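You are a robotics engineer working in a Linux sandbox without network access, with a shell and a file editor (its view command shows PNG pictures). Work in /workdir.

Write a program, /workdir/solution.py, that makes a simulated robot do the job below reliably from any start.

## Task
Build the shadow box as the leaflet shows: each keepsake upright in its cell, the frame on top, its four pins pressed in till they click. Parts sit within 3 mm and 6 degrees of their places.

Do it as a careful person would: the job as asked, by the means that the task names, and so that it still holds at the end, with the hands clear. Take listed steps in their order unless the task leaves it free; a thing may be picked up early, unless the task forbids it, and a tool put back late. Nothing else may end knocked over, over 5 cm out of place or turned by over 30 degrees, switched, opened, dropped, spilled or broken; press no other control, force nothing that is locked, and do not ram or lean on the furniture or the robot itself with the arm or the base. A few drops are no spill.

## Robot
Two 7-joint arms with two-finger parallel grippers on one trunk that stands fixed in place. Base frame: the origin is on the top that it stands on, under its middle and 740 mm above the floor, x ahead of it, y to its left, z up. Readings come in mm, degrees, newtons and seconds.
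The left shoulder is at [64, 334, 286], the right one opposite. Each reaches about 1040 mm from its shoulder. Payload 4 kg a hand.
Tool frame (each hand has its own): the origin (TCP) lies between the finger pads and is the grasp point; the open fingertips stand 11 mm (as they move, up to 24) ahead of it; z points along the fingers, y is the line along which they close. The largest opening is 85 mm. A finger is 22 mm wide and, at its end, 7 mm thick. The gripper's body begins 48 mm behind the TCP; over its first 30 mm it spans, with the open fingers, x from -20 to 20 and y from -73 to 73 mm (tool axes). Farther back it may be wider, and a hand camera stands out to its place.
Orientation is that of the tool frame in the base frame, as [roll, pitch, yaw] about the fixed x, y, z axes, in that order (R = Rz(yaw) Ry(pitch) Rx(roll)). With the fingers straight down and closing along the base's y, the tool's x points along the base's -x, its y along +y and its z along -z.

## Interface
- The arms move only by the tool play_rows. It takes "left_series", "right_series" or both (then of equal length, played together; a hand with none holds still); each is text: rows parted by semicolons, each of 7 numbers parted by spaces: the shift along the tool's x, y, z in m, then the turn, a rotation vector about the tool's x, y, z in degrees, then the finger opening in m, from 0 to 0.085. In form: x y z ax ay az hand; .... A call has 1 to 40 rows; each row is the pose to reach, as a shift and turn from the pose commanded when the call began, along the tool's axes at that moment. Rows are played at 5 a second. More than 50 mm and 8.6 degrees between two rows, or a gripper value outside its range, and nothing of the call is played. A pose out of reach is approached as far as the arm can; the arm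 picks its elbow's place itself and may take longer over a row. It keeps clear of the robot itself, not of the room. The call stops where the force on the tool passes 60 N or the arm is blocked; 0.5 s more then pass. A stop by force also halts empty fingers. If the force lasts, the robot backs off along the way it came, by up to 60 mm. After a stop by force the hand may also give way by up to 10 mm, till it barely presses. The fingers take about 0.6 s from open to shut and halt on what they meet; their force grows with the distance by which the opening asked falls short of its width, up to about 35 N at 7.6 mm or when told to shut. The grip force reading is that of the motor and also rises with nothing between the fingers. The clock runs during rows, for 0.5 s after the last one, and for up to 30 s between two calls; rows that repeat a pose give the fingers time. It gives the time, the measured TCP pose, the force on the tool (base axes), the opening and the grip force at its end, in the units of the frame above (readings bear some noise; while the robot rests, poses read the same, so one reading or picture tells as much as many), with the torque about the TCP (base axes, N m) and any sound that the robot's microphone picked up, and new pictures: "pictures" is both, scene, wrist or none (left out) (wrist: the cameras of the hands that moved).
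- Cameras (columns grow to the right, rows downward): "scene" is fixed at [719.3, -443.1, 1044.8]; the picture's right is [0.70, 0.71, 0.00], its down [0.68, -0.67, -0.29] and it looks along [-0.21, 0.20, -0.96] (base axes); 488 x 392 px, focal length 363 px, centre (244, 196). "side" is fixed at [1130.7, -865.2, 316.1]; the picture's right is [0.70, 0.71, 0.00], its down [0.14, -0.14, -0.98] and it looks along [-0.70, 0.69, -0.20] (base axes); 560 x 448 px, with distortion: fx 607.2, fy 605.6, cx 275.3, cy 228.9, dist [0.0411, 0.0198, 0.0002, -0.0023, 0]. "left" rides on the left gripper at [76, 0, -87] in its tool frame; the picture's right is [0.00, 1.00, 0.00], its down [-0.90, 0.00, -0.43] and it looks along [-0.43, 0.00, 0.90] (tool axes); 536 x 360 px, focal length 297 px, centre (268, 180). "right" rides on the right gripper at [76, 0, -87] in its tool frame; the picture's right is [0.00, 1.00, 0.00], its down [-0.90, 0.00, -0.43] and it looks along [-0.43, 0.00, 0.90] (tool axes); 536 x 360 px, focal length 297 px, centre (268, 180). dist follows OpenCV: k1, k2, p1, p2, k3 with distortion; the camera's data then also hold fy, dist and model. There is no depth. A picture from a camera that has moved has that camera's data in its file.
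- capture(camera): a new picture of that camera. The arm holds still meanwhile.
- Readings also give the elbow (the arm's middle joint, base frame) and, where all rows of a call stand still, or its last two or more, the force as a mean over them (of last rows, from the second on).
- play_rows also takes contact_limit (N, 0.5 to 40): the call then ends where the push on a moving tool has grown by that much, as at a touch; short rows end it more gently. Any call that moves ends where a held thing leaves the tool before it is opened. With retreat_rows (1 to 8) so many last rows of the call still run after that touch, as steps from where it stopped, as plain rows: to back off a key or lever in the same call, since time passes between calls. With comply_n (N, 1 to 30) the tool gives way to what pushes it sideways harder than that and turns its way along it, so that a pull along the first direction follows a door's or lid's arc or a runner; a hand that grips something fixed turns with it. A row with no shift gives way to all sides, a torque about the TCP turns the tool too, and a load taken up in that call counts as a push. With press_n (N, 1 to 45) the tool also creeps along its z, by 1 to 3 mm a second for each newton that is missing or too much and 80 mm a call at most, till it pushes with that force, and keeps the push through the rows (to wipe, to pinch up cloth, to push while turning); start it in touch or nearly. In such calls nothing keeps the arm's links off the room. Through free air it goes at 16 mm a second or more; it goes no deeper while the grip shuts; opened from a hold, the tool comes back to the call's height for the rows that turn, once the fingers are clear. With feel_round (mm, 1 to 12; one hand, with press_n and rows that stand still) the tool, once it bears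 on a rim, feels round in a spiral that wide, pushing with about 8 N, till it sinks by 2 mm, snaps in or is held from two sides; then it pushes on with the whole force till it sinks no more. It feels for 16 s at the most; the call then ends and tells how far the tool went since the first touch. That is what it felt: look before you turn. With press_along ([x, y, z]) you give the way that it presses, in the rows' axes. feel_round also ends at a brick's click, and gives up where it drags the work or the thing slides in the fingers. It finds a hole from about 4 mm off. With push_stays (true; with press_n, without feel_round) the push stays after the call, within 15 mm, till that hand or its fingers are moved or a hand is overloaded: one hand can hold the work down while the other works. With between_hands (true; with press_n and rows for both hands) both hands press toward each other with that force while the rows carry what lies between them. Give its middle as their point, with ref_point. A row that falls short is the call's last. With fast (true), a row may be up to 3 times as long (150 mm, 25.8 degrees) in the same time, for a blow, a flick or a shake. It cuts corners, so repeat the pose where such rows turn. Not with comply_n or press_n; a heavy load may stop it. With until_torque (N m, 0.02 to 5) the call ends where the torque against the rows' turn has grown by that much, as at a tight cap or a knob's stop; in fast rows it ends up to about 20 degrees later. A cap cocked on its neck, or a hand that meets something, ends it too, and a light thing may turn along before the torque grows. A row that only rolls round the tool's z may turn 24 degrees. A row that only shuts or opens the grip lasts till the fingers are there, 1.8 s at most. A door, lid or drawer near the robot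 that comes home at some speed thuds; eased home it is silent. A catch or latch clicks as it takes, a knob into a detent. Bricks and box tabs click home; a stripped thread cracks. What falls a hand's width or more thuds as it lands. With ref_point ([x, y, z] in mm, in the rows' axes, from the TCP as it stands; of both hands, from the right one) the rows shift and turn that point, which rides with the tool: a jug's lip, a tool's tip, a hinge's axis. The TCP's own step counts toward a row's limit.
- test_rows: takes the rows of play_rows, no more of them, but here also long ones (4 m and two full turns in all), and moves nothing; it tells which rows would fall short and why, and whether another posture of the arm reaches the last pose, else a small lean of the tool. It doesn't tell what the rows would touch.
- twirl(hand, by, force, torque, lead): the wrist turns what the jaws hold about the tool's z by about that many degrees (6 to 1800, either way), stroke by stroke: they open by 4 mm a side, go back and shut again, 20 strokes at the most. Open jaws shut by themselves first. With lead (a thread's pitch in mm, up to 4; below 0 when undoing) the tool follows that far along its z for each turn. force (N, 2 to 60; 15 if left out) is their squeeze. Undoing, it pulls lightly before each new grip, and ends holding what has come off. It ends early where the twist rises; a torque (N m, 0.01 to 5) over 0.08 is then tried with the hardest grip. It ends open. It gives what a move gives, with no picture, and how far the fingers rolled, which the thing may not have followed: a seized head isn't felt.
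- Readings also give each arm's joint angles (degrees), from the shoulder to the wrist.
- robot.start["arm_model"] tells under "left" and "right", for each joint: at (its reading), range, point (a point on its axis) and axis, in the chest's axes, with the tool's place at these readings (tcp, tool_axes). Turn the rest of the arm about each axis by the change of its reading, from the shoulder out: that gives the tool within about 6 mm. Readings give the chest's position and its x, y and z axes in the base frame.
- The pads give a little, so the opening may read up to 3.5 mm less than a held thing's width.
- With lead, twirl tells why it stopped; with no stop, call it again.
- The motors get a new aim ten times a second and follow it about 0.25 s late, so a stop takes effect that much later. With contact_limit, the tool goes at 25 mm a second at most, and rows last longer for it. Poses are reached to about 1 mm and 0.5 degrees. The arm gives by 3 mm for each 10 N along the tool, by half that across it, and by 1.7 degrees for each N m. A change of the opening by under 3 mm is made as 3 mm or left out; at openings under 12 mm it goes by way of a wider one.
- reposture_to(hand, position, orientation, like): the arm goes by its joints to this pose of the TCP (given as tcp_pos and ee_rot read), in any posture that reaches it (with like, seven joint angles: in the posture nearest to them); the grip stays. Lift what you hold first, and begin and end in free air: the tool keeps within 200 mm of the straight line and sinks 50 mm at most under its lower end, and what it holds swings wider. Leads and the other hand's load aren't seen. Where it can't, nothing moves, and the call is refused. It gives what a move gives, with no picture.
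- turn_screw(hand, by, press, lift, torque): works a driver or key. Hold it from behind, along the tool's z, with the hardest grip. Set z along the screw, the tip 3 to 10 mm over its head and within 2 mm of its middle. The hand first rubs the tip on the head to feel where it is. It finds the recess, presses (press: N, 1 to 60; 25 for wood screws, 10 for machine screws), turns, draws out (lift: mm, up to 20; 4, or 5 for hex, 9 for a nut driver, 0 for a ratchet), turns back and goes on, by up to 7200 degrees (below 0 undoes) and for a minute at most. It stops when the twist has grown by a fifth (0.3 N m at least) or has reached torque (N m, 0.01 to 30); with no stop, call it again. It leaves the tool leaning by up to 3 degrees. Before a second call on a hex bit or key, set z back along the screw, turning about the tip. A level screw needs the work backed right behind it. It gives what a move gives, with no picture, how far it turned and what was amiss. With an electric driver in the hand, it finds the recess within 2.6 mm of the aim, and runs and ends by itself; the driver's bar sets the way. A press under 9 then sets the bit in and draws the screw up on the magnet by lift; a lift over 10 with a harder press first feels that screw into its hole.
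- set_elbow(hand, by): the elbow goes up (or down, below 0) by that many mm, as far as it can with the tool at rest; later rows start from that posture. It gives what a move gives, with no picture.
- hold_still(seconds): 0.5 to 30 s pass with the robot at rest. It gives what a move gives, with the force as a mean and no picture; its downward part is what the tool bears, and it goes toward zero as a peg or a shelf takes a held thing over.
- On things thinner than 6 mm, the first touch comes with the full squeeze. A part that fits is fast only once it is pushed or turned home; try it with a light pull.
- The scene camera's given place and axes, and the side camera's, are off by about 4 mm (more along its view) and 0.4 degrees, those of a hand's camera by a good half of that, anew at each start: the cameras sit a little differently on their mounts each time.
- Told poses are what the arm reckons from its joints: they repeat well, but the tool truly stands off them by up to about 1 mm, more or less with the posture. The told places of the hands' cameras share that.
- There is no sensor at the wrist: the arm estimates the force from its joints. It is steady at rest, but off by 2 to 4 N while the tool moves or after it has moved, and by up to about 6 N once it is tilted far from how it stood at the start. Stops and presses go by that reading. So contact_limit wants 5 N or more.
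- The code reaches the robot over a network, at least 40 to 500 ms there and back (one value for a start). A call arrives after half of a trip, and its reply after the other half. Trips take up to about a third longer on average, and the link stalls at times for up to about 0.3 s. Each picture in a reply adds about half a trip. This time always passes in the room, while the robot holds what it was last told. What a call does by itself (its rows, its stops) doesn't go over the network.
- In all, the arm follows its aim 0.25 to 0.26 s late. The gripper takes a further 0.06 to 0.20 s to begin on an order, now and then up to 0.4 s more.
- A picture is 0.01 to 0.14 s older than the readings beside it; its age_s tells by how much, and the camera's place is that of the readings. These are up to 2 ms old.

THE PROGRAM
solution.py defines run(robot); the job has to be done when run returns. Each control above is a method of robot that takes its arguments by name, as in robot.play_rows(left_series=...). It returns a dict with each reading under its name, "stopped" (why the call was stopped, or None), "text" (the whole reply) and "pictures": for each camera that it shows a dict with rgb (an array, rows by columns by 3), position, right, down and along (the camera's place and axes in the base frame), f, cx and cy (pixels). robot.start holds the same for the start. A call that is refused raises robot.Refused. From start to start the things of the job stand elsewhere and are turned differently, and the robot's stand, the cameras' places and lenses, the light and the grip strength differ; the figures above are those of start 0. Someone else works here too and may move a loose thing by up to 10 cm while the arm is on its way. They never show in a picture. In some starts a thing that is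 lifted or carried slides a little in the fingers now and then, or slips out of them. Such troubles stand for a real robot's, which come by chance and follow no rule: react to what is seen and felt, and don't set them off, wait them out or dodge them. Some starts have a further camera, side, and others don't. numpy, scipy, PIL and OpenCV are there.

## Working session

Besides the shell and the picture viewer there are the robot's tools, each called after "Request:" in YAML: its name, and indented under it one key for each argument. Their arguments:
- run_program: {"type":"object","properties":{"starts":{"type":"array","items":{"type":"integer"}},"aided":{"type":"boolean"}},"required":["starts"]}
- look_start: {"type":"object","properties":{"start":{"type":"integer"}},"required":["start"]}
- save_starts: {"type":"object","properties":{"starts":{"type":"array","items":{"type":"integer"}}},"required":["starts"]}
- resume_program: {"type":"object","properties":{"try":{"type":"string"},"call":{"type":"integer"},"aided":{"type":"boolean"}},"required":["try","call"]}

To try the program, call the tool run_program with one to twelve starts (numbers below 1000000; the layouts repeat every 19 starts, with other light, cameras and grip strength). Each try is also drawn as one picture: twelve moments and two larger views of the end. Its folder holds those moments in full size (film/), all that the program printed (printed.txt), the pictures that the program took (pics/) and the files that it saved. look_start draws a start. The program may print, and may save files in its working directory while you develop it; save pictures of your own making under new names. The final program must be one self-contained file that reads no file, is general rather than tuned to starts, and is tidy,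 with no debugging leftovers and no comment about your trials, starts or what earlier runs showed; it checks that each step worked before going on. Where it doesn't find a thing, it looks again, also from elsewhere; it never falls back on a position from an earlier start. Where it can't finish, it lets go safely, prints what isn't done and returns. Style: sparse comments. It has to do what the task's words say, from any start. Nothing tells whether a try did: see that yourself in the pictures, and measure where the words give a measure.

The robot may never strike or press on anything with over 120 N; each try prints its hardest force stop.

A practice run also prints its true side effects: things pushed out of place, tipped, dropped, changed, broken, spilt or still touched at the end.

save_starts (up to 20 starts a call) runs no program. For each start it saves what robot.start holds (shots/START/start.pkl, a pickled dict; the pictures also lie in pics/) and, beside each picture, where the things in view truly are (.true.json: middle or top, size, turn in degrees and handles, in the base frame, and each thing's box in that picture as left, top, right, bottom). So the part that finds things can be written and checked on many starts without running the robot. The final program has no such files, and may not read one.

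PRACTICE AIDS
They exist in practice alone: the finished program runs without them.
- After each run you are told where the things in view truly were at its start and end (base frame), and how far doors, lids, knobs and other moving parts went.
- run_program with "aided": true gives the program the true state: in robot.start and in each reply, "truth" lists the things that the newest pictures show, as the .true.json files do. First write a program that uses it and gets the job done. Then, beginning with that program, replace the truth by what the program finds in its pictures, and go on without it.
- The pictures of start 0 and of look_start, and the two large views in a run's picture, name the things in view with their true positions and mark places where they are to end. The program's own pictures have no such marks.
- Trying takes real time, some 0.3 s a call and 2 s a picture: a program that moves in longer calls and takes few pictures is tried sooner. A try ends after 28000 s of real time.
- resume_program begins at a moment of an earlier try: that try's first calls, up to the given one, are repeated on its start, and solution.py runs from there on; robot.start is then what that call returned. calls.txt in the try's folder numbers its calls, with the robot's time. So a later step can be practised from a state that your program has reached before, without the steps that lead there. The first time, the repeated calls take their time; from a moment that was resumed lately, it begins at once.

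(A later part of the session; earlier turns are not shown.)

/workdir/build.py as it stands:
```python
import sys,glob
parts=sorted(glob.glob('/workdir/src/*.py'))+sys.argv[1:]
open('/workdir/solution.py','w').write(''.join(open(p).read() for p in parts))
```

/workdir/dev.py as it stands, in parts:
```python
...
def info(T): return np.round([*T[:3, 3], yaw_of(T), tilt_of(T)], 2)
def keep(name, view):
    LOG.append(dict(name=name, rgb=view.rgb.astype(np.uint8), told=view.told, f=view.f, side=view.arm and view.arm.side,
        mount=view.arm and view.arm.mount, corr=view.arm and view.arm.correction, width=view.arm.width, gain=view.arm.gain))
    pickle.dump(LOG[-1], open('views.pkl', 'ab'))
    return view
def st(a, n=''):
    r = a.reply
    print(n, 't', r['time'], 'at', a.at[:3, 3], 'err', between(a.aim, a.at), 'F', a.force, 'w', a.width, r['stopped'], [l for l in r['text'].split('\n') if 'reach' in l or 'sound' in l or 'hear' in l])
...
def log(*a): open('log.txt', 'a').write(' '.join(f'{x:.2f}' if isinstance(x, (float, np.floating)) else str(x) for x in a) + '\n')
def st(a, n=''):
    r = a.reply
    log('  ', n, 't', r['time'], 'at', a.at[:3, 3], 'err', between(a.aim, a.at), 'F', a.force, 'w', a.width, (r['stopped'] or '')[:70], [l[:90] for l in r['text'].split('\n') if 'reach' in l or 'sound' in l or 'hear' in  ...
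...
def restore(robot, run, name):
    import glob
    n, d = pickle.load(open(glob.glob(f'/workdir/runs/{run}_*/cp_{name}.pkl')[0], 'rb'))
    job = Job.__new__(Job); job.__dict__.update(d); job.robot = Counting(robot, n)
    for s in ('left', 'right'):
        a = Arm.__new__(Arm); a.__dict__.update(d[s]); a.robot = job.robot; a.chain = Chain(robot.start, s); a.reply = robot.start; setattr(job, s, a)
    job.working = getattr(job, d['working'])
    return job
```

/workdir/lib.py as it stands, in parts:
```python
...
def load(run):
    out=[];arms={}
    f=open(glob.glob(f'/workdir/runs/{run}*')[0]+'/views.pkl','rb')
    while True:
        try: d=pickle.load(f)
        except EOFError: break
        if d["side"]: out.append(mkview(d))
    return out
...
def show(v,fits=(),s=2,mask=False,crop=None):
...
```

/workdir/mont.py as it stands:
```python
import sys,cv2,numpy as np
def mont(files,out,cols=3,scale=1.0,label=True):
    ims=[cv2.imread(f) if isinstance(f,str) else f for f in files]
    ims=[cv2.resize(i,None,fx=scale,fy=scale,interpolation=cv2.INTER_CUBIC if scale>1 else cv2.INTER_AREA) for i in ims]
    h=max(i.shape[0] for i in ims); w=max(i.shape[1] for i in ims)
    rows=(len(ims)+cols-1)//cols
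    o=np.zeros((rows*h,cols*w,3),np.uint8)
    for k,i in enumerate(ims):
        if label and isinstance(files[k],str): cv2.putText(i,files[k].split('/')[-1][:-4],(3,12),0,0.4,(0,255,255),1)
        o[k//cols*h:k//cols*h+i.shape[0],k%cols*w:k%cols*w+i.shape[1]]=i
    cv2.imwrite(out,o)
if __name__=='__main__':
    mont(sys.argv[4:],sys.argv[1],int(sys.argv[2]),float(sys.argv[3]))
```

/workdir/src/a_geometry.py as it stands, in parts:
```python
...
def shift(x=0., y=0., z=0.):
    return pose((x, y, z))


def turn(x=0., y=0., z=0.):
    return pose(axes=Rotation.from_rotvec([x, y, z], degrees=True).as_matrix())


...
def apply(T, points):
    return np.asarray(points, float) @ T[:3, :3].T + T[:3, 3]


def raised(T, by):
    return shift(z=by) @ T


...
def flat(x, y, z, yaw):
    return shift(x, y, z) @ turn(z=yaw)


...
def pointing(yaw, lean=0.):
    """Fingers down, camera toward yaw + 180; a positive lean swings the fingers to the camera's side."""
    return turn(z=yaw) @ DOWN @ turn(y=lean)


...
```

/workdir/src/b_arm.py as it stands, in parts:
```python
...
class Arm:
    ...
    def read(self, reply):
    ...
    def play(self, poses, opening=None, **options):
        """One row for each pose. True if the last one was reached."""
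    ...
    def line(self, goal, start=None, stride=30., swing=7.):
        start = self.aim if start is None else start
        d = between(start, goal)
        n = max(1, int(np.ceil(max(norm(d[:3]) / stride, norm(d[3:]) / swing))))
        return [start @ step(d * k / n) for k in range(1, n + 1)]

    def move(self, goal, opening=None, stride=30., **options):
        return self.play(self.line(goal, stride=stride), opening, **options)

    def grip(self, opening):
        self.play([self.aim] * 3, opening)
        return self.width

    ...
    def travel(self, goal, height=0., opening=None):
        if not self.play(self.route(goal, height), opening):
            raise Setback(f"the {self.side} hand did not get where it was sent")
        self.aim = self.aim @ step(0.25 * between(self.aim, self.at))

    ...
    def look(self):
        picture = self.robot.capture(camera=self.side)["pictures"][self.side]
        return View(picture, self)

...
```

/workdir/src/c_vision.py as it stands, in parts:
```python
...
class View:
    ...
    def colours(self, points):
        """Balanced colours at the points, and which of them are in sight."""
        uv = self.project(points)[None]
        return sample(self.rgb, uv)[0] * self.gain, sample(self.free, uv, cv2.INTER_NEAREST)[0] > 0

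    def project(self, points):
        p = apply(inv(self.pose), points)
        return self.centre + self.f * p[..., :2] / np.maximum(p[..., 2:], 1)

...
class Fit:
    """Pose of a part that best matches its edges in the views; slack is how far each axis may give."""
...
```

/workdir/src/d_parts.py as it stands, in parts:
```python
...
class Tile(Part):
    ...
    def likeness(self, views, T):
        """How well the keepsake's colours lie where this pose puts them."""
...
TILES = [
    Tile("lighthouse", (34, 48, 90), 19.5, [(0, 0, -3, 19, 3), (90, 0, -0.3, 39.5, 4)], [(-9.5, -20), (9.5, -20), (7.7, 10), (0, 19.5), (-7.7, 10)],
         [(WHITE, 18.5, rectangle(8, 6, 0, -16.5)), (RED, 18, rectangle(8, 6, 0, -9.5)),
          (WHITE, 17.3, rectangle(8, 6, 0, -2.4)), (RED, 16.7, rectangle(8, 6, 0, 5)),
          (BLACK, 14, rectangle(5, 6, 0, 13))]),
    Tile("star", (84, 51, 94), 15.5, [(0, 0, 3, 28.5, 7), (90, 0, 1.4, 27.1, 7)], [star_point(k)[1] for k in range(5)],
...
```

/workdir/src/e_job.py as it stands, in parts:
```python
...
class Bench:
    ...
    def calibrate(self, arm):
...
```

View /workdir/v/a.png

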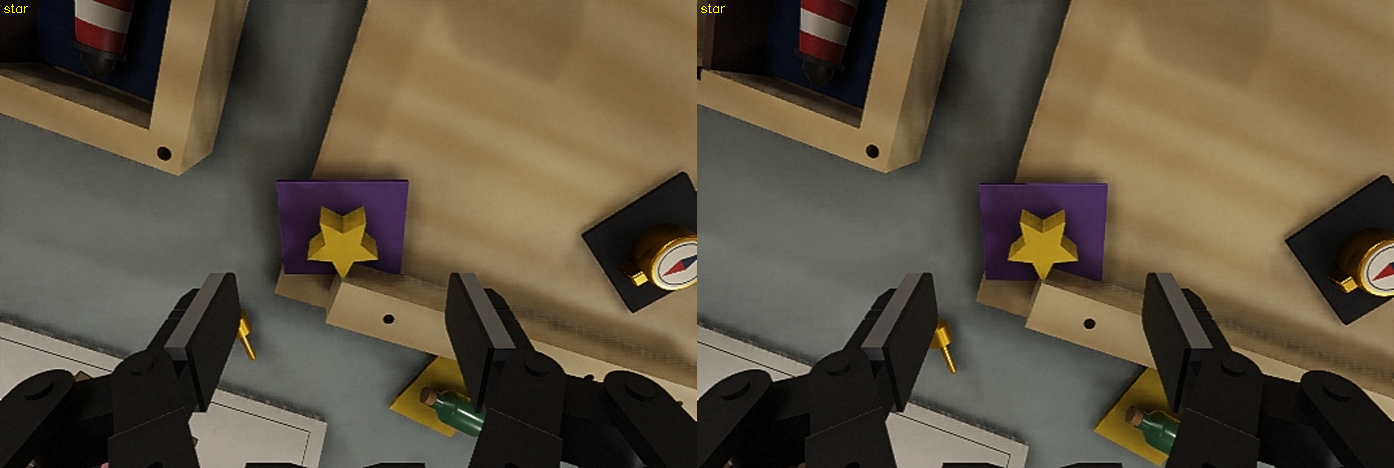

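```bash
cd /workdir && sed -n '/^lighthouse/,$p' runs/022_start17/log.txt | grep -v "^   open\|case moved\|^  located\|^   down" | cut -c1-128; grep -n " 214.6 s" runs/022_start16/calls.txt; grep CHECK runs/022_start1[67]/log.txt; grep -c heard runs/022_start17/trace.txt
```

```text
lighthouse
calibrated [ 483.46 -189.94   36.      3.18    0.  ] [ 1.07 -0.56  0.3  -0.11  0.06 -0.03] [1.12 1.13 1.13]
  plan left 0.80 0.00 19
  seen [ 252.06 -195.65   11.98   -2.35    0.12] 0.89 0.92 0.97
   gripped t 208.80 at [ 252.4 -198.6   39.4] err [-0.08 -0.51 -0.23 -0.02  0.02 -0.05] F [ 1.3 -3.1  2.9] w 17.10  
  in hand [ 0.04  1.33 -2.53  1.41  1.43  1.1 ] 0.98 43.00 0.40
   entered t 217.80 at [ 420.8 -145.3   59.2] err [-0.57 -0.17  0.15 -0.06  0.12 -0.02] F [-1.7  0.  -1.3] w 17.10  
  seated [-0.31 -0.98 -0.07 -0.02 -0.   -0.88] 0.34 0.95 0.15
star
  plan right 1.32 0.00 28.50
  seen [315.   -96.32   9.5    0.33   0.68] 0.85 0.89 0.95
  plan right 1.02 0.00 28.50
  seen [315.1  -96.59   9.38   0.42   0.2 ] 0.90 0.91 0.99
   gripped t 248.20 at [315.5 -93.7  40.2] err [ 0.22 -0.43 -0.13 -0.01  0.1   0.12] F [-1.   0.4  0.2] w 26.70  
  in hand [ 0.04  3.83 -4.77  4.83  1.04  0.53] 1.00 42.00 0.46
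   entered t 256.80 at [ 479.2 -137.6   63.5] err [ 0.18  0.53 -0.53  0.13 -0.14 -0.12] F [0.  0.8 0.5] w 26.70  
  seated [-0.   -0.72 -0.01 -0.    0.   -0.11] 0.06 0.57 0.24
boat
  plan left 2.57 0.25 25.60
  seen [ 178.27 -303.52   11.74  -32.18    0.13] 0.95 0.98 0.97
   gripped t 285.50 at [ 176.3 -305.2   43.6] err [-0.68 -0.7  -0.21 -0.27  0.12 -0.01] F [-2.5 -2.2  0.2] w 26.10  
  in hand [-0.74  0.15  0.97 -1.11 -3.21 -0.72] 0.82 36.00 0.64
   entered t 295.30 at [ 541.6 -139.1   59.7] err [-0.89 -0.43  0.16 -0.01  0.09  0.18] F [-3.1 -1.1 -0.1] w 26.10  
  seated [ 0.24 -1.41 -0.02 -0.01  0.   -0.02] 0.23 0.93 0.39
compass
  plan left 2.02 0.00 26
  seen [ 166.   -119.84   11.81   -0.38    0.5 ] 0.78 0.78 1.00
   gripped t 314.00 at [ 165.2 -119.9   41.5] err [ 0.24  0.61  0.18 -0.07 -0.24  0.12] F [-1.8 -1.3 -0.4] w 25.50  
  in hand [0.08 0.37 0.8  0.23 0.21 0.07] 0.98 40.32 0.24
   entered t 323.30 at [ 424.4 -192.9   58.5] err [-0.42  0.44  0.19 -0.04 -0.06 -0.17] F [-0.3 -0.1 -1.6] w 25.50  
  seated [ 0.52 -0.81  0.37 -0.03 -0.01  0.27] 0.44 0.82 0.40
heart
  plan left 1.42 0.00 26
  seen [ 355.82 -261.57   10.48  -86.13   13.02] 0.52 0.59 0.89
  plan left 1.42 0.00 26
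  seen [ 362.8  -261.44   11.48   92.96    2.02] 0.88 0.91 0.97
  plan right 1.22 0.00 26
  seen [ 355.46 -262.02    9.14  -85.56   14.27] 0.49 0.61 0.81
  plan left 1.72 0.00 26
  seen [ 362.44 -261.27   12.26   92.78    2.48] 0.83 0.87 0.95
  plan right 1.22 0.00 26
  seen [ 354.46 -261.97    6.72  -84.47   14.41] 0.53 0.60 0.88
  plan left 1.72 0.00 26
   gripped t 416.40 at [ 348.6 -261.4   37.8] err [ 1.01 -0.4   0.3   0.26  0.03 -0.02] F [-0.5 -2.5  0.1] w 26.40  
  in hand [-0.36 -5.8   2.61  1.02 -0.08  2.13] 0.12 5.85 0.20
   entered t 425.10 at [ 484.5 -179.1   73.6] err [0.59 0.63 0.16 0.4  0.1  0.13] F [-4.2 -0.4 -0.9] w 25.50 stopped in row 6 (l
  in hand [-0.19 -1.38  5.39 -0.16  1.3  -6.14] 0.23 11.71 0.12
   entered t 431.00 at [ 482.1 -179.3   66.8] err [ 0.15  0.13 -4.79  0.31  0.08  0.3 ] F [-1.3 -0.4 -0.8] w 26.10 stopped in ro
  in hand [-0.18 -1.21 -1.17  0.43  0.09 -2.47] 0.22 11.17 0.15
   entered t 438.00 at [ 483.8 -175.8   63.9] err [ 1.4   1.62 -1.22 -0.22  0.54  0.32] F [-1.  -2.1 -0.1] w 26.10 stopped in ro
  in hand [-0.16 -3.85  0.23  0.01 -2.3   1.07] 0.42 22.77 0.32
   entered t 443.90 at [ 483.5 -174.5   66.9] err [ 0.79 -0.2  -4.79  0.37 -0.1  -0.15] F [-2.4 -0.1  1.6] w 26.10 stopped in ro
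  in hand [-0.34 -4.69  0.7  -1.31 -3.2   0.18] 0.48 27.16 0.33
   entered t 449.60 at [ 486.7 -169.1   67.2] err [ 0.98 -0.02 -6.4   0.6  -0.04 -0.13] F [-1.1 -1.   3.4] w 26.10 stopped in ro
  in hand [ 0.05 -4.25  0.86 -0.9  -2.47  0.34] 0.37 20.49 0.16
   entered t 455.00 at [ 486.8 -165.5   67.5] err [ 0.45  0.82 -7.92  0.32  0.03 -0.15] F [-3.2 -1.2 -0.4] w 26.10 stopped in ro
SETBACK the heart does not go in
    t 456.60 at [ 486.8 -165.4   79.6] err [ 0.36  0.83 -8.03  0.32  0.13 -0.13] F [ 0.3 -1.7 -1. ] w 26.10  
  plan right 0.92 0.00 26
  seen [ 485.85 -178.17    0.8     2.49    2.41] 0.30 0.56 0.54
  plan right 0.92 0.00 26
  seen [ 487.05 -151.6    18.47   91.49    2.2 ] 0.32 0.46 0.70
  plan right 0.92 0.00 26
  seen [ 479.48 -163.91   34.17 -177.87    2.26] 0.92 0.92 1.00
  plan right 0.92 0.00 26
  seen [ 479.62 -163.8    36.1  -177.7     1.61] 0.77 0.77 1.00
   gripped t 495.10 at [ 479.6 -167.3   67.9] err [ 0.39 -0.17 -0.02 -0.12 -0.01  0.3 ] F [-0.8  0.   0.5] w 26.10  
  in hand [ 0.4   1.15 -1.05  3.25 -0.06  6.39] 0.98 42.00 0.41
   entered t 507.70 at [ 484.2 -186.7   60.5] err [ 0.35 -0.2  -0.16  0.14  0.04  0.09] F [1.3 1.  1.2] w 25.50  
  seated [-0.26  0.13 -0.16  0.02  0.01  0.13] 0.23 0.86 0.18
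bottle
  test_rows right hand would fall short: row 10, 11, 12, 13, 14, 15 (row 10: joint 6, 7 at its end (1 is at the shoulder); short
  plan right 0.77 0.25 18
  seen [ 251.4  -118.63   10.27   -1.15    3.86] 0.70 0.85 0.82
   gripped t 522.40 at [ 251.2 -116.4   38.3] err [-0.08 -0.03 -0.4  -0.05 -0.12 -0.17] F [ 1.9 -0.6  0.2] w 18.00  
  in hand [-0.31 -0.26 -0.23  2.38 -0.71  0.28] 0.98 40.00 0.66
   entered t 531.60 at [ 544.  -185.    55.2] err [-0.09 -0.38 -0.22 -0.03 -0.1   0.15] F [ 1.6 -0.9 -0.3] w 18.00  
  seated [ 0.44 -0.71  0.05 -0.   -0.   -0.38] 0.13 0.79 0.19
house
  plan left 2.28 0.00 26
  seen [ 253.06 -272.64   11.76    1.47    0.71] 0.96 0.96 1.00
   gripped t 560.60 at [ 252.8 -271.6   45.6] err [-0.14 -0.18 -1.97  0.11 -0.03  0.17] F [-0.1 -1.6  1.9] w 26.10  
  in hand [ 0.07  0.77 -0.19  1.74  0.89  0.06] 1.00 40.00 0.48
   entered t 568.90 at [ 429.3 -243.2   63.5] err [ 0.07 -0.64 -1.92 -0.03 -0.17  0.12] F [-1.5 -2.5  0.5] w 26.10  
  seated [ 1.01  0.98 -0.06  0.01 -0.01 -0.12] 0.40 0.89 0.30
photo
  plan right 2.11 0.25 24
  seen [ 335.92 -194.96   10.17   -2.01    1.68] 0.98 0.98 1.00
   gripped t 594.30 at [ 339.2 -194.9   41. ] err [-0.   -0.21 -0.1  -0.28 -0.08 -0.  ] F [ 0.7 -0.3  0.4] w 24.10  
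  in hand [-0.54 -0.11  1.02 -0.02  1.75  0.38] 0.97 33.00 0.83
  in hand [-0.    0.05  0.51  0.02  1.51 -0.12] 0.97 33.00 0.83
   entered t 607.60 at [ 491.8 -241.7   57.4] err [-0.33 -0.08 -0.14  0.01 -0.09 -0.08] F [ 1.8 -0.2 -0.3] w 24.10  
  seated [ 0.49 -0.39 -0.03 -0.   -0.01 -0.4 ] 0.24 0.74 0.14
spool
  plan right 2.89 2.25 24
  seen [ 109.01 -212.44    8.26  -22.58   10.44] 0.93 0.94 0.98
  plan right 3.33 2.25 24
  seen [ 109.05 -212.35    8.25  -22.53   10.37] 0.95 0.95 1.00
   gripped t 627.30 at [ 108.2 -203.    37.9] err [-0.58 -0.05  0.15 -0.07  0.12  0.12] F [ 1.7 -1.2 -0.5] w 22.90  
  in hand [ 0.03  1.9  -1.73  3.35  0.16  0.23] 1.00 41.00 0.54
  in hand [-0.09  0.17  0.45  2.8  -0.79  4.91] 1.00 42.00 0.48
   entered t 644.20 at [ 553.2 -252.    66.6] err [-0.26  0.54 -0.24 -0.31  0.11  0.2 ] F [-1.2  0.   0.9] w 22.90 stopped in ro
  in hand [-0.02 -0.22  0.29  0.18  0.23  0.34] 1.00 42.00 0.41
  in hand [-0.    0.15  0.01  0.44 -0.09 -0.06] 1.00 41.00 0.37
   entered t 652.40 at [ 551.4 -253.    58.7] err [ 0.37 -0.53  0.08  0.09 -0.15 -0.  ] F [ 0.1  0.  -0.2] w 22.90  
  seated [ 0.17  0.28 -0.06  0.01  0.04 -2.35] 0.46 0.99 0.99
CHECKPOINT tiles call 364
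125:125 214.6 s play_rows
runs/022_start16/log.txt:CHECKPOINT div call 89
runs/022_start17/log.txt:CHECKPOINT div call 93
runs/022_start17/log.txt:CHECKPOINT tiles call 364
0
```

```bash
cd /workdir && rm -f v/a.png; cat > t2.py <<'E'
from lib import *
V=load('022_start17'); names=[v.name for v in V]; i=names.index('heart'); t=TILES[4]; ims=[]
for v in V[i:i+2]:
    for T in (flat(363,-261,10.5,90),flat(363,-261,10.5,-90)):
        f=Fit(t,[v],T,[3,3,4,8,8,6]); print(info(f.pose),f.share,t.likeness([v],f.pose))
        c=v.project(T[:3,3]); ims.append(show(v,[f],2.5,crop=(c[0]-70,max(0,c[1]-70),c[0]+70,c[1]+70)))
for k in [j for j,n in enumerate(names) if n=='held'][:4]:
    ims.append(show(V[k],s=2.5,crop=(198,140,338,280)))
mont(ims,'v/a.png',4,1)
v=V[i]; T=flat(363,-261,10.5,90)
print(np.median(v.colours(apply(T,[[x,y,0] for x in (-24,24) for y in range(-20,21,4)]))[0],0), [np.median(v.colours(apply(T,p))[0],0) for _,p in t.probes])
E
python3 t2.py
```

```text
[ 360.74 -261.17   11.96   92.98    0.53] 0.64680076 0.8405826
[ 360.69 -261.18   11.95  -87.04    0.6 ] 0.65554035 0.29902127
[ 362.76 -261.44   11.54   92.93    2.05] 0.9705882 0.9067457
[ 362.76 -261.44   11.53  -87.07    2.06] 0.96875 0.23080367
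[151.03  89.59  84.64] [array([121.15,  34.84,  30.84], dtype=float32), array([131.79,  36.95,  32.89], dtype=float32), array([87.85, 26.5 , 23.8 ], dtype=float32)]
```

View /workdir/v/a.png

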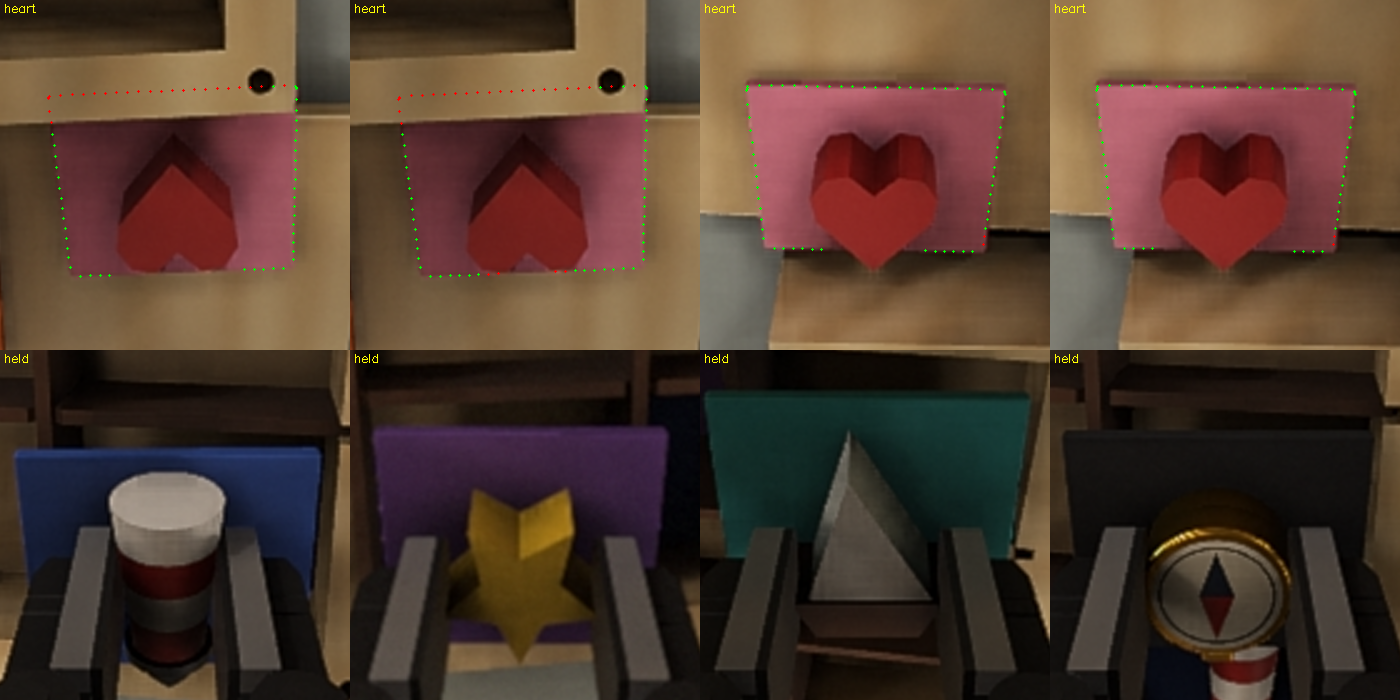

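```bash
cd /workdir
sed -i "s#runs/{run}_\*/cp_#runs/{run}*/cp_#" dev.py
cat > exp.py <<'E'
def run(robot):
    job = restore(robot, '022_start16', 'div'); R = job.right
    R.read(robot.start); R.aim = R.at; R.opening = 19.5
    keep('a', R.look())
    d = apply(turn(z=19), (0, -1, 0))
    for k in range(4):
        R.move(shift(*(d * 5 + [0, 0, 0.3])) @ R.aim, stride=1.5); st(R, 'slide')
    keep('b', R.look())
    R.move(raised(R.aim, 12), stride=3); st(R, 'lift')
    R.read(robot.hold_still(seconds=1)); st(R, 'still')
    keep('c', R.look())
E
python3 build.py dev.py exp.py
```

```text
(no output)
```

Request:
resume_program:
  try: "022_start16"
  call: 125

```text
start 16: the program ran to its end; ended at 226 s after 9 calls; force stops 0; side effects: sb star is still touched; picture: runs/023_start16/film.png
truly, at the start (base frame, mm): keepsake case middle [563.0, -182.0, 18.0], turned -2.0 degrees; lighthouse tile middle [298.0, -205.0, 19.0], turned -3.0 degrees; star tile middle [402.0, -76.0, 19.0], turned 19.0 degrees; boat tile middle [192.0, -304.0, 18.0], turned -64.0 degrees; compass tile middle [266.0, -115.0, 17.0], turned -31.0 degrees; heart tile middle [383.0, -282.0, 18.0], turned 2.0 degrees; bottle tile middle [310.0, 5.0, 10.0], turned -103.0 degrees; house tile middle [310.0, -307.0, 18.0], turned 93.0 degrees; photo tile middle [407.0, -205.0, 17.0], turned -176.0 degrees; spool tile middle [213.0, -205.0, 20.0], turned 0.0 degrees; long divider middle [792.0, -318.0, 17.0], turned 0.0 degrees; short divider middle [792.0, -252.0, 17.0], turned 0.0 degrees; long divider middle [792.0, -285.0, 17.0], turned 0.0 degrees; short divider middle [792.0, -219.0, 17.0], turned 0.0 degrees; glazed frame middle [793.0, -108.0, 20.0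], turned 0.0 degrees; corner pin middle [168.0, -72.0, 9.0], turned 176.0 degrees
truly, at the end (base frame, mm): keepsake case middle [563.0, -178.0, 18.0], turned -2.0 degrees; lighthouse tile middle [506.0, -126.0, 17.0], turned -2.0 degrees; star tile middle [409.0, -97.0, 31.0], turned 17.0 degrees; boat tile middle [186.0, -313.0, 18.0], turned -67.0 degrees; compass tile middle [270.0, -128.0, 25.0], turned -34.0 degrees; heart tile middle [378.0, -301.0, 22.0], turned -1.0 degrees; bottle tile middle [310.0, 5.0, 10.0], turned -103.0 degrees; house tile middle [304.0, -322.0, 20.0], turned 90.0 degrees; photo tile middle [406.0, -225.0, 25.0], turned -179.0 degrees; spool tile middle [213.0, -215.0, 25.0], turned -3.0 degrees; long divider middle [564.0, -152.0, 19.0], turned -2.0 degrees; short divider middle [593.0, -178.0, 19.0], turned 88.0 degrees; long divider middle [562.0, -203.0, 19.0], turned -2.0 degrees; short divider middle [534.0, -177.0, 19.0], turned 88.0 degrees; glazed frame middle [793.0, -105.0, 20.0], turned 0.0 degrees; corner pin middle [165.0, -74.0, 11.0], turned -162.0 degrees
```

```bash
cd /workdir && rm -f v/a.png; cut -c1-150 runs/023_start16/log.txt; cat > t2.py <<'E'
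from lib import *
V=load('023'); W=load('022_start16'); s=[v for v in W if v.name=='star'][1]
ims=[show(v,s=3,crop=(180,110,350,280)) for v in [s]+V]
mont(ims,'v/a.png',2,1)
E
python3 t2.py
```

```text
   slide t 216.80 at [402.1 -74.1  40.7] err [ 0.01 -0.91 -1.28 -0.    0.1  -0.  ] F [-3.3 -0.8 -1.8] w 28.90  
   slide t 218.90 at [402.5 -78.3  40.4] err [-0.96  0.09 -0.83 -0.1  -0.2   0.01] F [ 1.1  0.  -1.1] w 28.90  
   slide t 220.30 at [404.1 -83.9  40.7] err [-0.15  0.41 -0.74 -0.15 -0.19  0.4 ] F [-0.9  1.1 -1.8] w 28.90  
   slide t 221.60 at [406.2 -88.3  40.7] err [-0.34 -0.14 -0.44 -0.11 -0.2   0.1 ] F [-0.4  0.7 -2.1] w 28.90  
   lift t 224.10 at [406.6 -89.3  52.7] err [ 0.73 -0.18 -0.31  0.08 -0.19  0.2 ] F [-1.3  0.8 -5. ] w 28.50  
   still t 225.70 at [406.5 -89.3  52.7] err [ 0.7  -0.09 -0.31  0.09 -0.1   0.1 ] F [-1.3  0.7 -4.9] w 28.50  
```

View /workdir/v/a.png

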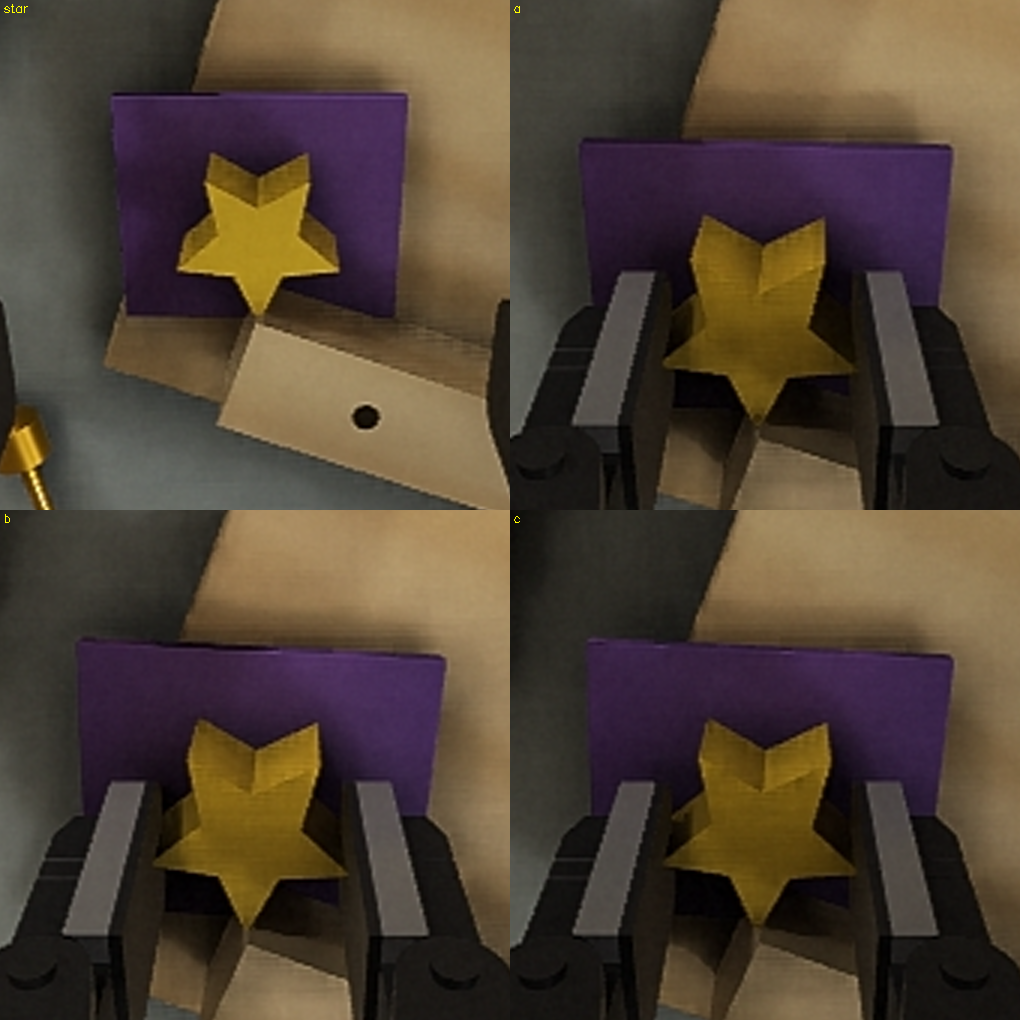

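```bash
cd /workdir && cat > exp.py <<'E'
def run(robot):
    job = restore(robot, '022_start16', 'div'); R = job.right
    R.read(robot.start); R.aim = R.at; R.opening = 0
    R.grip(0)
    T = flat(402.5, -76, 10.5, 19); P = T @ shift(-12, 20); G = inv(P) @ R.aim
    for rnd in range(2):
        way = []
        for k in range(1, 7):
            goal = P @ shift(0, -1.5 * (k + 6 * rnd), 0.5) @ turn(z=(-1) ** k * 7 * (k < 6)) @ G
            way += R.line(goal, way[-1] if way else None, stride=3, swing=4)
        R.play(way); st(R, 'wiggle'); log(R.moment)
        keep('b', R.look())
    R.move(raised(R.aim, 8), stride=3); st(R, 'lift')
    keep('c', R.look())
E
python3 build.py dev.py exp.py
```

```text
(no output)
```

Request:
resume_program:
  try: "022_start16"
  call: 125

```text
start 16: the program ran to its end; ended at 226 s after 7 calls; force stops 0; side effects: sb star is still touched; picture: runs/024_start16/film.png
truly, at the start (base frame, mm): keepsake case middle [563.0, -182.0, 18.0], turned -2.0 degrees; lighthouse tile middle [298.0, -205.0, 19.0], turned -3.0 degrees; star tile middle [402.0, -76.0, 19.0], turned 19.0 degrees; boat tile middle [192.0, -304.0, 18.0], turned -64.0 degrees; compass tile middle [266.0, -115.0, 17.0], turned -31.0 degrees; heart tile middle [383.0, -282.0, 18.0], turned 2.0 degrees; bottle tile middle [310.0, 5.0, 10.0], turned -103.0 degrees; house tile middle [310.0, -307.0, 18.0], turned 93.0 degrees; photo tile middle [407.0, -205.0, 17.0], turned -176.0 degrees; spool tile middle [213.0, -205.0, 20.0], turned 0.0 degrees; long divider middle [792.0, -318.0, 17.0], turned 0.0 degrees; short divider middle [792.0, -252.0, 17.0], turned 0.0 degrees; long divider middle [792.0, -285.0, 17.0], turned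 0.0 degrees; short divider middle [792.0, -219.0, 17.0], turned 0.0 degrees; glazed frame middle [793.0, -108.0, 20.0], turned 0.0 degrees; corner pin middle [168.0, -72.0, 9.0], turned 176.0 degrees
truly, at the end (base frame, mm): keepsake case middle [563.0, -178.0, 18.0], turned -2.0 degrees; lighthouse tile middle [506.0, -126.0, 17.0], turned -2.0 degrees; star tile middle [408.0, -94.0, 26.0], turned 14.0 degrees; boat tile middle [182.0, -306.0, 18.0], turned -67.0 degrees; compass tile middle [268.0, -122.0, 20.0], turned -35.0 degrees; heart tile middle [373.0, -298.0, 24.0], turned -2.0 degrees; bottle tile middle [310.0, 5.0, 10.0], turned -103.0 degrees; house tile middle [299.0, -317.0, 23.0], turned 89.0 degrees; photo tile middle [402.0, -223.0, 25.0], turned 179.0 degrees; spool tile middle [209.0, -208.0, 21.0], turned -4.0 degrees; long divider middle [564.0, -152.0, 19.0], turned -2.0 degrees; short divider middle [593.0, -178.0, 19.0], turned 88.0 degrees; long divider middle [562.0, -203.0, 19.0], turned -2.0 degrees; short divider middle [534.0, -177.0, 19.0], turned 88.0 degrees; glazed frame middle [793.0, -105.0, 20.0], turned 0.0 degrees; corner pin middle [156.0, -96.0, 6.0], turned -129.0 degrees
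```

```bash
cd /workdir && rm -f v/a.png; cut -c1-150 runs/024_start16/log.txt; cat > t2.py <<'E'
from lib import *
V=load('024')
ims=[show(v,s=2,crop=(150,110,390,290)) for v in V]
mont(ims,'v/a.png',3,1)
E
python3 t2.py
```

```text
   wiggle t 220.30 at [402.2 -78.5  39.1] err [-0.02  0.48  0.49 -0.1  -0.08  0.8 ] F [-1.7  0.8 -0.6] w 28.90  
[-0.24  0.23 -0.19]
   wiggle t 224.90 at [405.2 -86.4  39.5] err [-0.52  0.2   0.03  0.   -0.18  0.8 ] F [-2.   0.7 -2. ] w 28.90  
[ 0.06  0.   -0.15]
   lift t 226.20 at [405.5 -86.4  47.5] err [-0.42 -0.08  0.05  0.2  -0.1   0.  ] F [-0.5 -0.3 -4.1] w 28.50  
```

View /workdir/v/a.png

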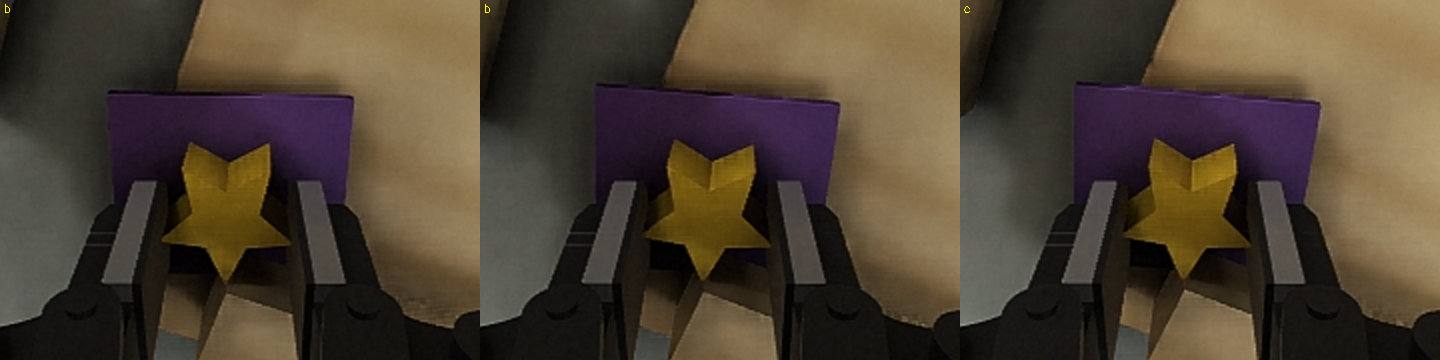

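```bash
cd /workdir && cat > exp.py <<'E'
def run(robot):
    job = restore(robot, '022_start16', 'div'); R, L = job.right, job.left
    R.read(robot.start); R.aim = R.at; R.opening = 0
    R.grip(0)
    goal = shift(285, -205, 8 + 24) @ pointing(90)
    L.travel(shift(230, -80, 330) @ pointing(90), 0, 0)
    L.travel(raised(goal, 8), 330); st(L, 'over')
    L.play([L.aim] * 8, press_n=35, push_stays=True); st(L, 'press')
    d = apply(turn(z=5), (0, -1, 0))
    for k in range(5):
        R.move(shift(*(d * 4 + [0, 0, 0.1])) @ R.aim, stride=1); st(R, 'slide'); log(R.moment, R.reply['left_force'])
        if k % 2 == 0: keep('b', R.look())
    R.move(raised(R.aim, 8), stride=3); st(R, 'lift')
    keep('c', R.look())
E
python3 build.py dev.py exp.py
```

```text
(no output)
```

Request:
resume_program:
  try: "022_start16"
  call: 125

```text
start 16: the program crashed; ended at 218 s after 2 calls; force stops 0; side effects: sb star is still touched; picture: runs/025_start16/film.png
truly, at the start (base frame, mm): keepsake case middle [563.0, -182.0, 18.0], turned -2.0 degrees; lighthouse tile middle [298.0, -205.0, 19.0], turned -3.0 degrees; star tile middle [402.0, -76.0, 19.0], turned 19.0 degrees; boat tile middle [192.0, -304.0, 18.0], turned -64.0 degrees; compass tile middle [266.0, -115.0, 17.0], turned -31.0 degrees; heart tile middle [383.0, -282.0, 18.0], turned 2.0 degrees; bottle tile middle [310.0, 5.0, 10.0], turned -103.0 degrees; house tile middle [310.0, -307.0, 18.0], turned 93.0 degrees; photo tile middle [407.0, -205.0, 17.0], turned -176.0 degrees; spool tile middle [213.0, -205.0, 20.0], turned 0.0 degrees; long divider middle [792.0, -318.0, 17.0], turned 0.0 degrees; short divider middle [792.0, -252.0, 17.0], turned 0.0 degrees; long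 divider middle [792.0, -285.0, 17.0], turned 0.0 degrees; short divider middle [792.0, -219.0, 17.0], turned 0.0 degrees; glazed frame middle [793.0, -108.0, 20.0], turned 0.0 degrees; corner pin middle [168.0, -72.0, 9.0], turned 176.0 degrees
truly, at the end (base frame, mm): keepsake case middle [563.0, -178.0, 18.0], turned -2.0 degrees; lighthouse tile middle [506.0, -126.0, 17.0], turned -2.0 degrees; star tile middle [402.0, -76.0, 19.0], turned 19.0 degrees; boat tile middle [192.0, -304.0, 18.0], turned -63.0 degrees; compass tile middle [265.0, -115.0, 17.0], turned -30.0 degrees; heart tile middle [382.0, -282.0, 18.0], turned 2.0 degrees; bottle tile middle [310.0, 5.0, 10.0], turned -103.0 degrees; house tile middle [310.0, -307.0, 18.0], turned 93.0 degrees; photo tile middle [406.0, -205.0, 17.0], turned -176.0 degrees; spool tile middle [212.0, -205.0, 20.0], turned 0.0 degrees; long divider middle [564.0, -152.0, 19.0], turned -2.0 degrees; short divider middle [593.0, -178.0, 19.0], turned 88.0 degrees; long divider middle [562.0, -203.0, 19.0], turned -2.0 degrees; short divider middle [534.0, -177.0, 19.0], turned 88.0 degrees; glazed frame middle [793.0, -105.0, 20.0], turned 0.0 degrees; corner pin middle [167.0, -73.0, 9.0], turned -163.0 degrees
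Traceback (most recent call last):
  File "solution.py", line 1098, in run
    L.travel(shift(230, -80, 330) @ pointing(90), 0, 0)
    ~~~~~~~~^^^^^^^^^^^^^^^^^^^^^^^^^^^^^^^^^^^^^^^^^^^
  File "solution.py", line 267, in travel
    raise Setback(f"the {self.side} hand did not get where it was sent")
<run_path>.Setback: the left hand did not get where it was sent
```

```bash
cd /workdir && rm -f v/a.png; cut -c1-150 runs/025_start16/log.txt; cat > t2.py <<'E'
from lib import *
V=load('025')
ims=[show(v,s=1.6,crop=(150,110,390,290)) for v in V]
mont(ims,'v/a.png',4,1)
E
python3 t2.py
```

```text
cut: runs/025_start16/log.txt: No such file or directory
Traceback (most recent call last):
  File "/workdir/t2.py", line 2, in <module>
    V=load('025')
  File "/workdir/lib.py", line 6, in load
    f=open(glob.glob(f'/workdir/runs/{run}*')[0]+'/views.pkl','rb')
FileNotFoundError: [Errno 2] No such file or directory: '/workdir/runs/025_start16/views.pkl'
```

View /workdir/v/a.png

```text
The path /workdir/v/a.png does not exist. Please provide a valid path.
```

```bash
cd /workdir && cut -c1-420 runs/025_start16/trace.txt; grep " right " runs/022_start16/trace.txt | sed -n '3,70p' | awk 'NR%5==0' | cut -c1-135
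```

```text
214.6 right at [399.7 -69.8  39.1] rot [-178.3, -7.1, -70.7] q [  33.5   40.2  -13.2  108.3   26.8   36.8 -136.6] F [ 0.   0.2 -0.2] w 28.9 ['left_mean force: [-0.69, 0.2, 2.71]', 'right_mean force: [-0.54, -0.04, -0.68]']
215.7 right at [399.2 -69.9  38.9] rot [-178.0, -6.9, -70.7] q [  33.5   40.   -13.1  108.7   26.9   36.1 -136.7] F [-0.5  1.4 -1.2] w 28.9 ['left_mean force: [-0.68, 0.24, 2.74]', 'right_mean force: [-0.18, -0.1, -0.49]']
218.4 left at [250.3  -4.1 340. ] rot [180.0, -0.1, -72.0] q [ 37.   12.1 -29.   88.4   5.9  80.9   5.6] F [-0.1  1.8  0.9] w 0.0 ['left hand out of reach, approached as far as the arm can: row 10 (row 10: the arm would meet the other arm; short by 14.0 mm and 3.0 degrees)']
21.5 right at [ 560.3 -180.3  329.6] rot [-180.0, -19.8, -0.1] q [ 27.1  15.9   8.8  87.    4.7  58.6 -20.9] F [-1.6  2.4 -0.3] w 0.0 [
30.1 right at [ 539.8 -186.7  171.6] rot [179.9, -10.1, 16.5] q [18.5 27.   2.8 98.9 -1.8 44.   1.6] F [-2.4  0.  -1. ] w 84.7 []
50.6 right at [ 787.5 -316.1   64.9] rot [180.0, -20.1, -0.1] q [ 3.1 56.6  4.1 64.4 -4.6 39.1  1.6] F [-1.3  0.3 -0.2] w 18.5 []
59.2 right at [ 559.4 -147.7   73.3] rot [164.9, -19.3, 3.2] q [ 52.1  43.9  30.2 101.2   3.9  29.3 -33.8] F [-1.9  0.2  0.1] w 3.0 []
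71.1 right at [ 559.9 -155.    43.3] rot [-180.0, -20.2, -1.9] q [ 34.   40.9  14.3 109.6  -2.4  12.1 -24.2] F [-1.1  0.1 -0.2] w 15.9 
83.5 right at [ 790.4 -282.3   42.1] rot [179.8, -20.2, -0.3] q [ 5.4 59.   2.3 63.7 -0.1 37.2 -4.9] F [-0.5  0.  -0.7] w 3.0 ['left_me
94.2 right at [ 561.5 -204.3   67.1] rot [179.9, -20.1, -2.0] q [ 25.5  36.5  10.7 111.9   2.1  13.1 -22. ] F [-2.   2.6 -0.3] w 3.0 []
105.4 right at [ 776.  -263.8  139.6] rot [172.0, 2.3, 89.8] q [  1.4  61.9 -19.   37.4  21.   75.1  76.3] F [-1.2 -0.7 -1.8] w 84.7 []
118.5 right at [ 587.1 -188.4   77.3] rot [179.8, -20.1, 88.3] q [-18.   51.8 -38.7  87.8  13.7  44.7  71.3] F [-1.   0.2 -0.7] w 3.0 [
130.3 right at [ 593.7 -181.6   43. ] rot [179.8, -20.1, 88.2] q [-16.3  55.4 -37.2  87.3  15.2  41.3  70.8] F [-1.2  2.1 -1.6] w 3.0 [
141.3 right at [ 790.  -214.8   41.8] rot [180.0, -20.1, -0.1] q [  8.4  60.4  -4.6  60.8  11.7  39.6 -17.8] F [-0.6  2.3  0.8] w 18.1 
152.2 right at [ 526.3 -178.7   70.9] rot [164.5, -18.7, 93.4] q [-17.7  41.5 -36.3 115.3  29.4  12.9  55.6] F [1.8 1.1 4.3] w 3.0 []
162.9 right at [ 533.8 -179.3   83.7] rot [179.7, -20.0, 88.4] q [-22.6  49.1 -46.3  98.8  21.7  39.8  61.6] F [ 0.6  0.5 -1.5] w 15.9 
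```

```bash
cd /workdir && python3 - <<'E'
s=open('exp.py').read()
s=s.replace("goal = shift(285, -205, 8 + 24) @ pointing(90)","goal = shift(212, -85, 8 + 24) @ pointing(60)")
s=s.replace("L.travel(shift(230, -80, 330) @ pointing(90), 0, 0)","L.travel(shift(220, 70, 120) @ pointing(60), 380, 0)")
s=s.replace("L.travel(raised(goal, 8), 330)","L.travel(raised(goal, 8), 100)")
open('exp.py','w').write(s)
E
python3 build.py dev.py exp.py
```

```text
(no output)
```

Request:
resume_program:
  try: "022_start16"
  call: 125

```text
start 16: the program ran to its end; ended at 235 s after 14 calls; force stops 0; side effects: tile board is still touched; sb star is still touched; tile board does not stay where it was left; sb star does not stay where it was left; picture: runs/026_start16/film.png
truly, at the start (base frame, mm): keepsake case middle [563.0, -182.0, 18.0], turned -2.0 degrees; lighthouse tile middle [298.0, -205.0, 19.0], turned -3.0 degrees; star tile middle [402.0, -76.0, 19.0], turned 19.0 degrees; boat tile middle [192.0, -304.0, 18.0], turned -64.0 degrees; compass tile middle [266.0, -115.0, 17.0], turned -31.0 degrees; heart tile middle [383.0, -282.0, 18.0], turned 2.0 degrees; bottle tile middle [310.0, 5.0, 10.0], turned -103.0 degrees; house tile middle [310.0, -307.0, 18.0], turned 93.0 degrees; photo tile middle [407.0, -205.0, 17.0], turned -176.0 degrees; spool tile middle [213.0, -205.0, 20.0], turned 0.0 degrees; long divider middle [792.0, -318.0, 17.0], turned 0.0 degrees; short divider middle [792.0, -252.0, 17.0], turned 0.0 degrees; long divider middle [792.0, -285.0, 17.0], turned 0.0 degrees; short divider middle [792.0, -219.0, 17.0], turned 0.0 degrees; glazed frame middle [793.0, -108.0, 20.0], turned 0.0 degrees; corner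 pin middle [168.0, -72.0, 9.0], turned 176.0 degrees
truly, at the end (base frame, mm): keepsake case middle [563.0, -178.0, 18.0], turned -2.0 degrees; lighthouse tile middle [506.0, -126.0, 17.0], turned -2.0 degrees; star tile middle [402.0, -95.0, 23.0], turned 16.0 degrees; boat tile middle [177.0, -309.0, 18.0], turned -67.0 degrees; compass tile middle [263.0, -125.0, 17.0], turned -34.0 degrees; heart tile middle [369.0, -299.0, 20.0], turned -1.0 degrees; bottle tile middle [310.0, 5.0, 10.0], turned -103.0 degrees; house tile middle [295.0, -319.0, 20.0], turned 90.0 degrees; photo tile middle [398.0, -223.0, 20.0], turned -180.0 degrees; spool tile middle [205.0, -212.0, 20.0], turned -4.0 degrees; long divider middle [564.0, -152.0, 19.0], turned -2.0 degrees; short divider middle [593.0, -178.0, 19.0], turned 88.0 degrees; long divider middle [562.0, -203.0, 19.0], turned -2.0 degrees; short divider middle [534.0, -177.0, 19.0], turned 88.0 degrees; glazed frame middle [793.0, -105.0, 20.0], turned 0.0 degrees; corner pin middle [168.0, -74.0, 9.0], turned -142.0 degrees
```

```bash
cd /workdir && rm -f v/a.png; cut -c1-150 runs/026_start16/log.txt; sed -i "s/'025'/'026'/" t2.py; python3 t2.py
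```

```text
   over t 223.10 at [212.2 -85.7  40. ] err [ 0.38 -0.39  0.    0.07 -0.08 -0.15] F [ 0.6 -0.5  4.3] w 0.00  
   press t 225.20 at [212.9 -86.2  31.3] err [ 0.47 -1.24  8.7   0.37  0.02 -0.25] F [-0.1  7.  33.8] w 0.00  
   slide t 226.90 at [398.8 -69.4  39.8] err [-4.44 -0.31 -1.15  0.89 -0.3   0.11] F [-6.3  6.  -1.3] w 28.50  
[ 0.09 -0.47  0.2 ] [0.2, 6.9, 33.8]
   slide t 228.60 at [399.7 -73.   39.9] err [-4.62 -0.95 -1.15  0.65 -0.49  0.41] F [-4.   6.1 -1.4] w 28.50  
[ 0.1  -0.54  0.  ] [0.3, 6.0, 34.4]
   slide t 230.10 at [400.1 -76.4  40.1] err [-5.14 -1.2  -1.31  0.45 -0.49  0.41] F [-3.4  7.3 -1.8] w 28.50  
[ 0.08 -0.49 -0.05] [1.0, 2.8, 32.8]
   slide t 231.80 at [400.3 -80.1  40. ] err [-5.48 -1.15 -1.15  0.43 -0.48  0.61] F [-2.3  8.5 -2.8] w 28.50  
[-0.08 -0.05 -0.32] [0.7, 1.8, 34.0]
   slide t 233.30 at [400.7 -84.7  40.2] err [-4.87 -0.99 -1.18  0.34 -0.48  0.51] F [-3.   8.7 -1.4] w 28.50  
[-0.31  0.02 -0.24] [0.5, -0.2, 32.9]
   lift t 234.60 at [399.7 -88.4  43.2] err [-2.36  1.33  4.1   0.25 -0.09  0.4 ] F [ -3.1   3.5 -11.6] w 28.50  
```

```bash
cd /workdir && python3 - <<'E'
s=open('exp.py').read()
s=s.replace("press_n=35","press_n=45").replace("apply(turn(z=5), (0, -1, 0))","apply(turn(z=0), (1, 0, 0))").replace("range(5)","range(9)").replace("k % 2 == 0","k % 4 == 0")
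s=s.replace("    R.move(raised(R.aim, 8), stride=3); st(R, 'lift')\n    keep('c', R.look())\n","")
open('exp.py','w').write(s)
E
python3 build.py dev.py exp.py
```

```text
(no output)
```

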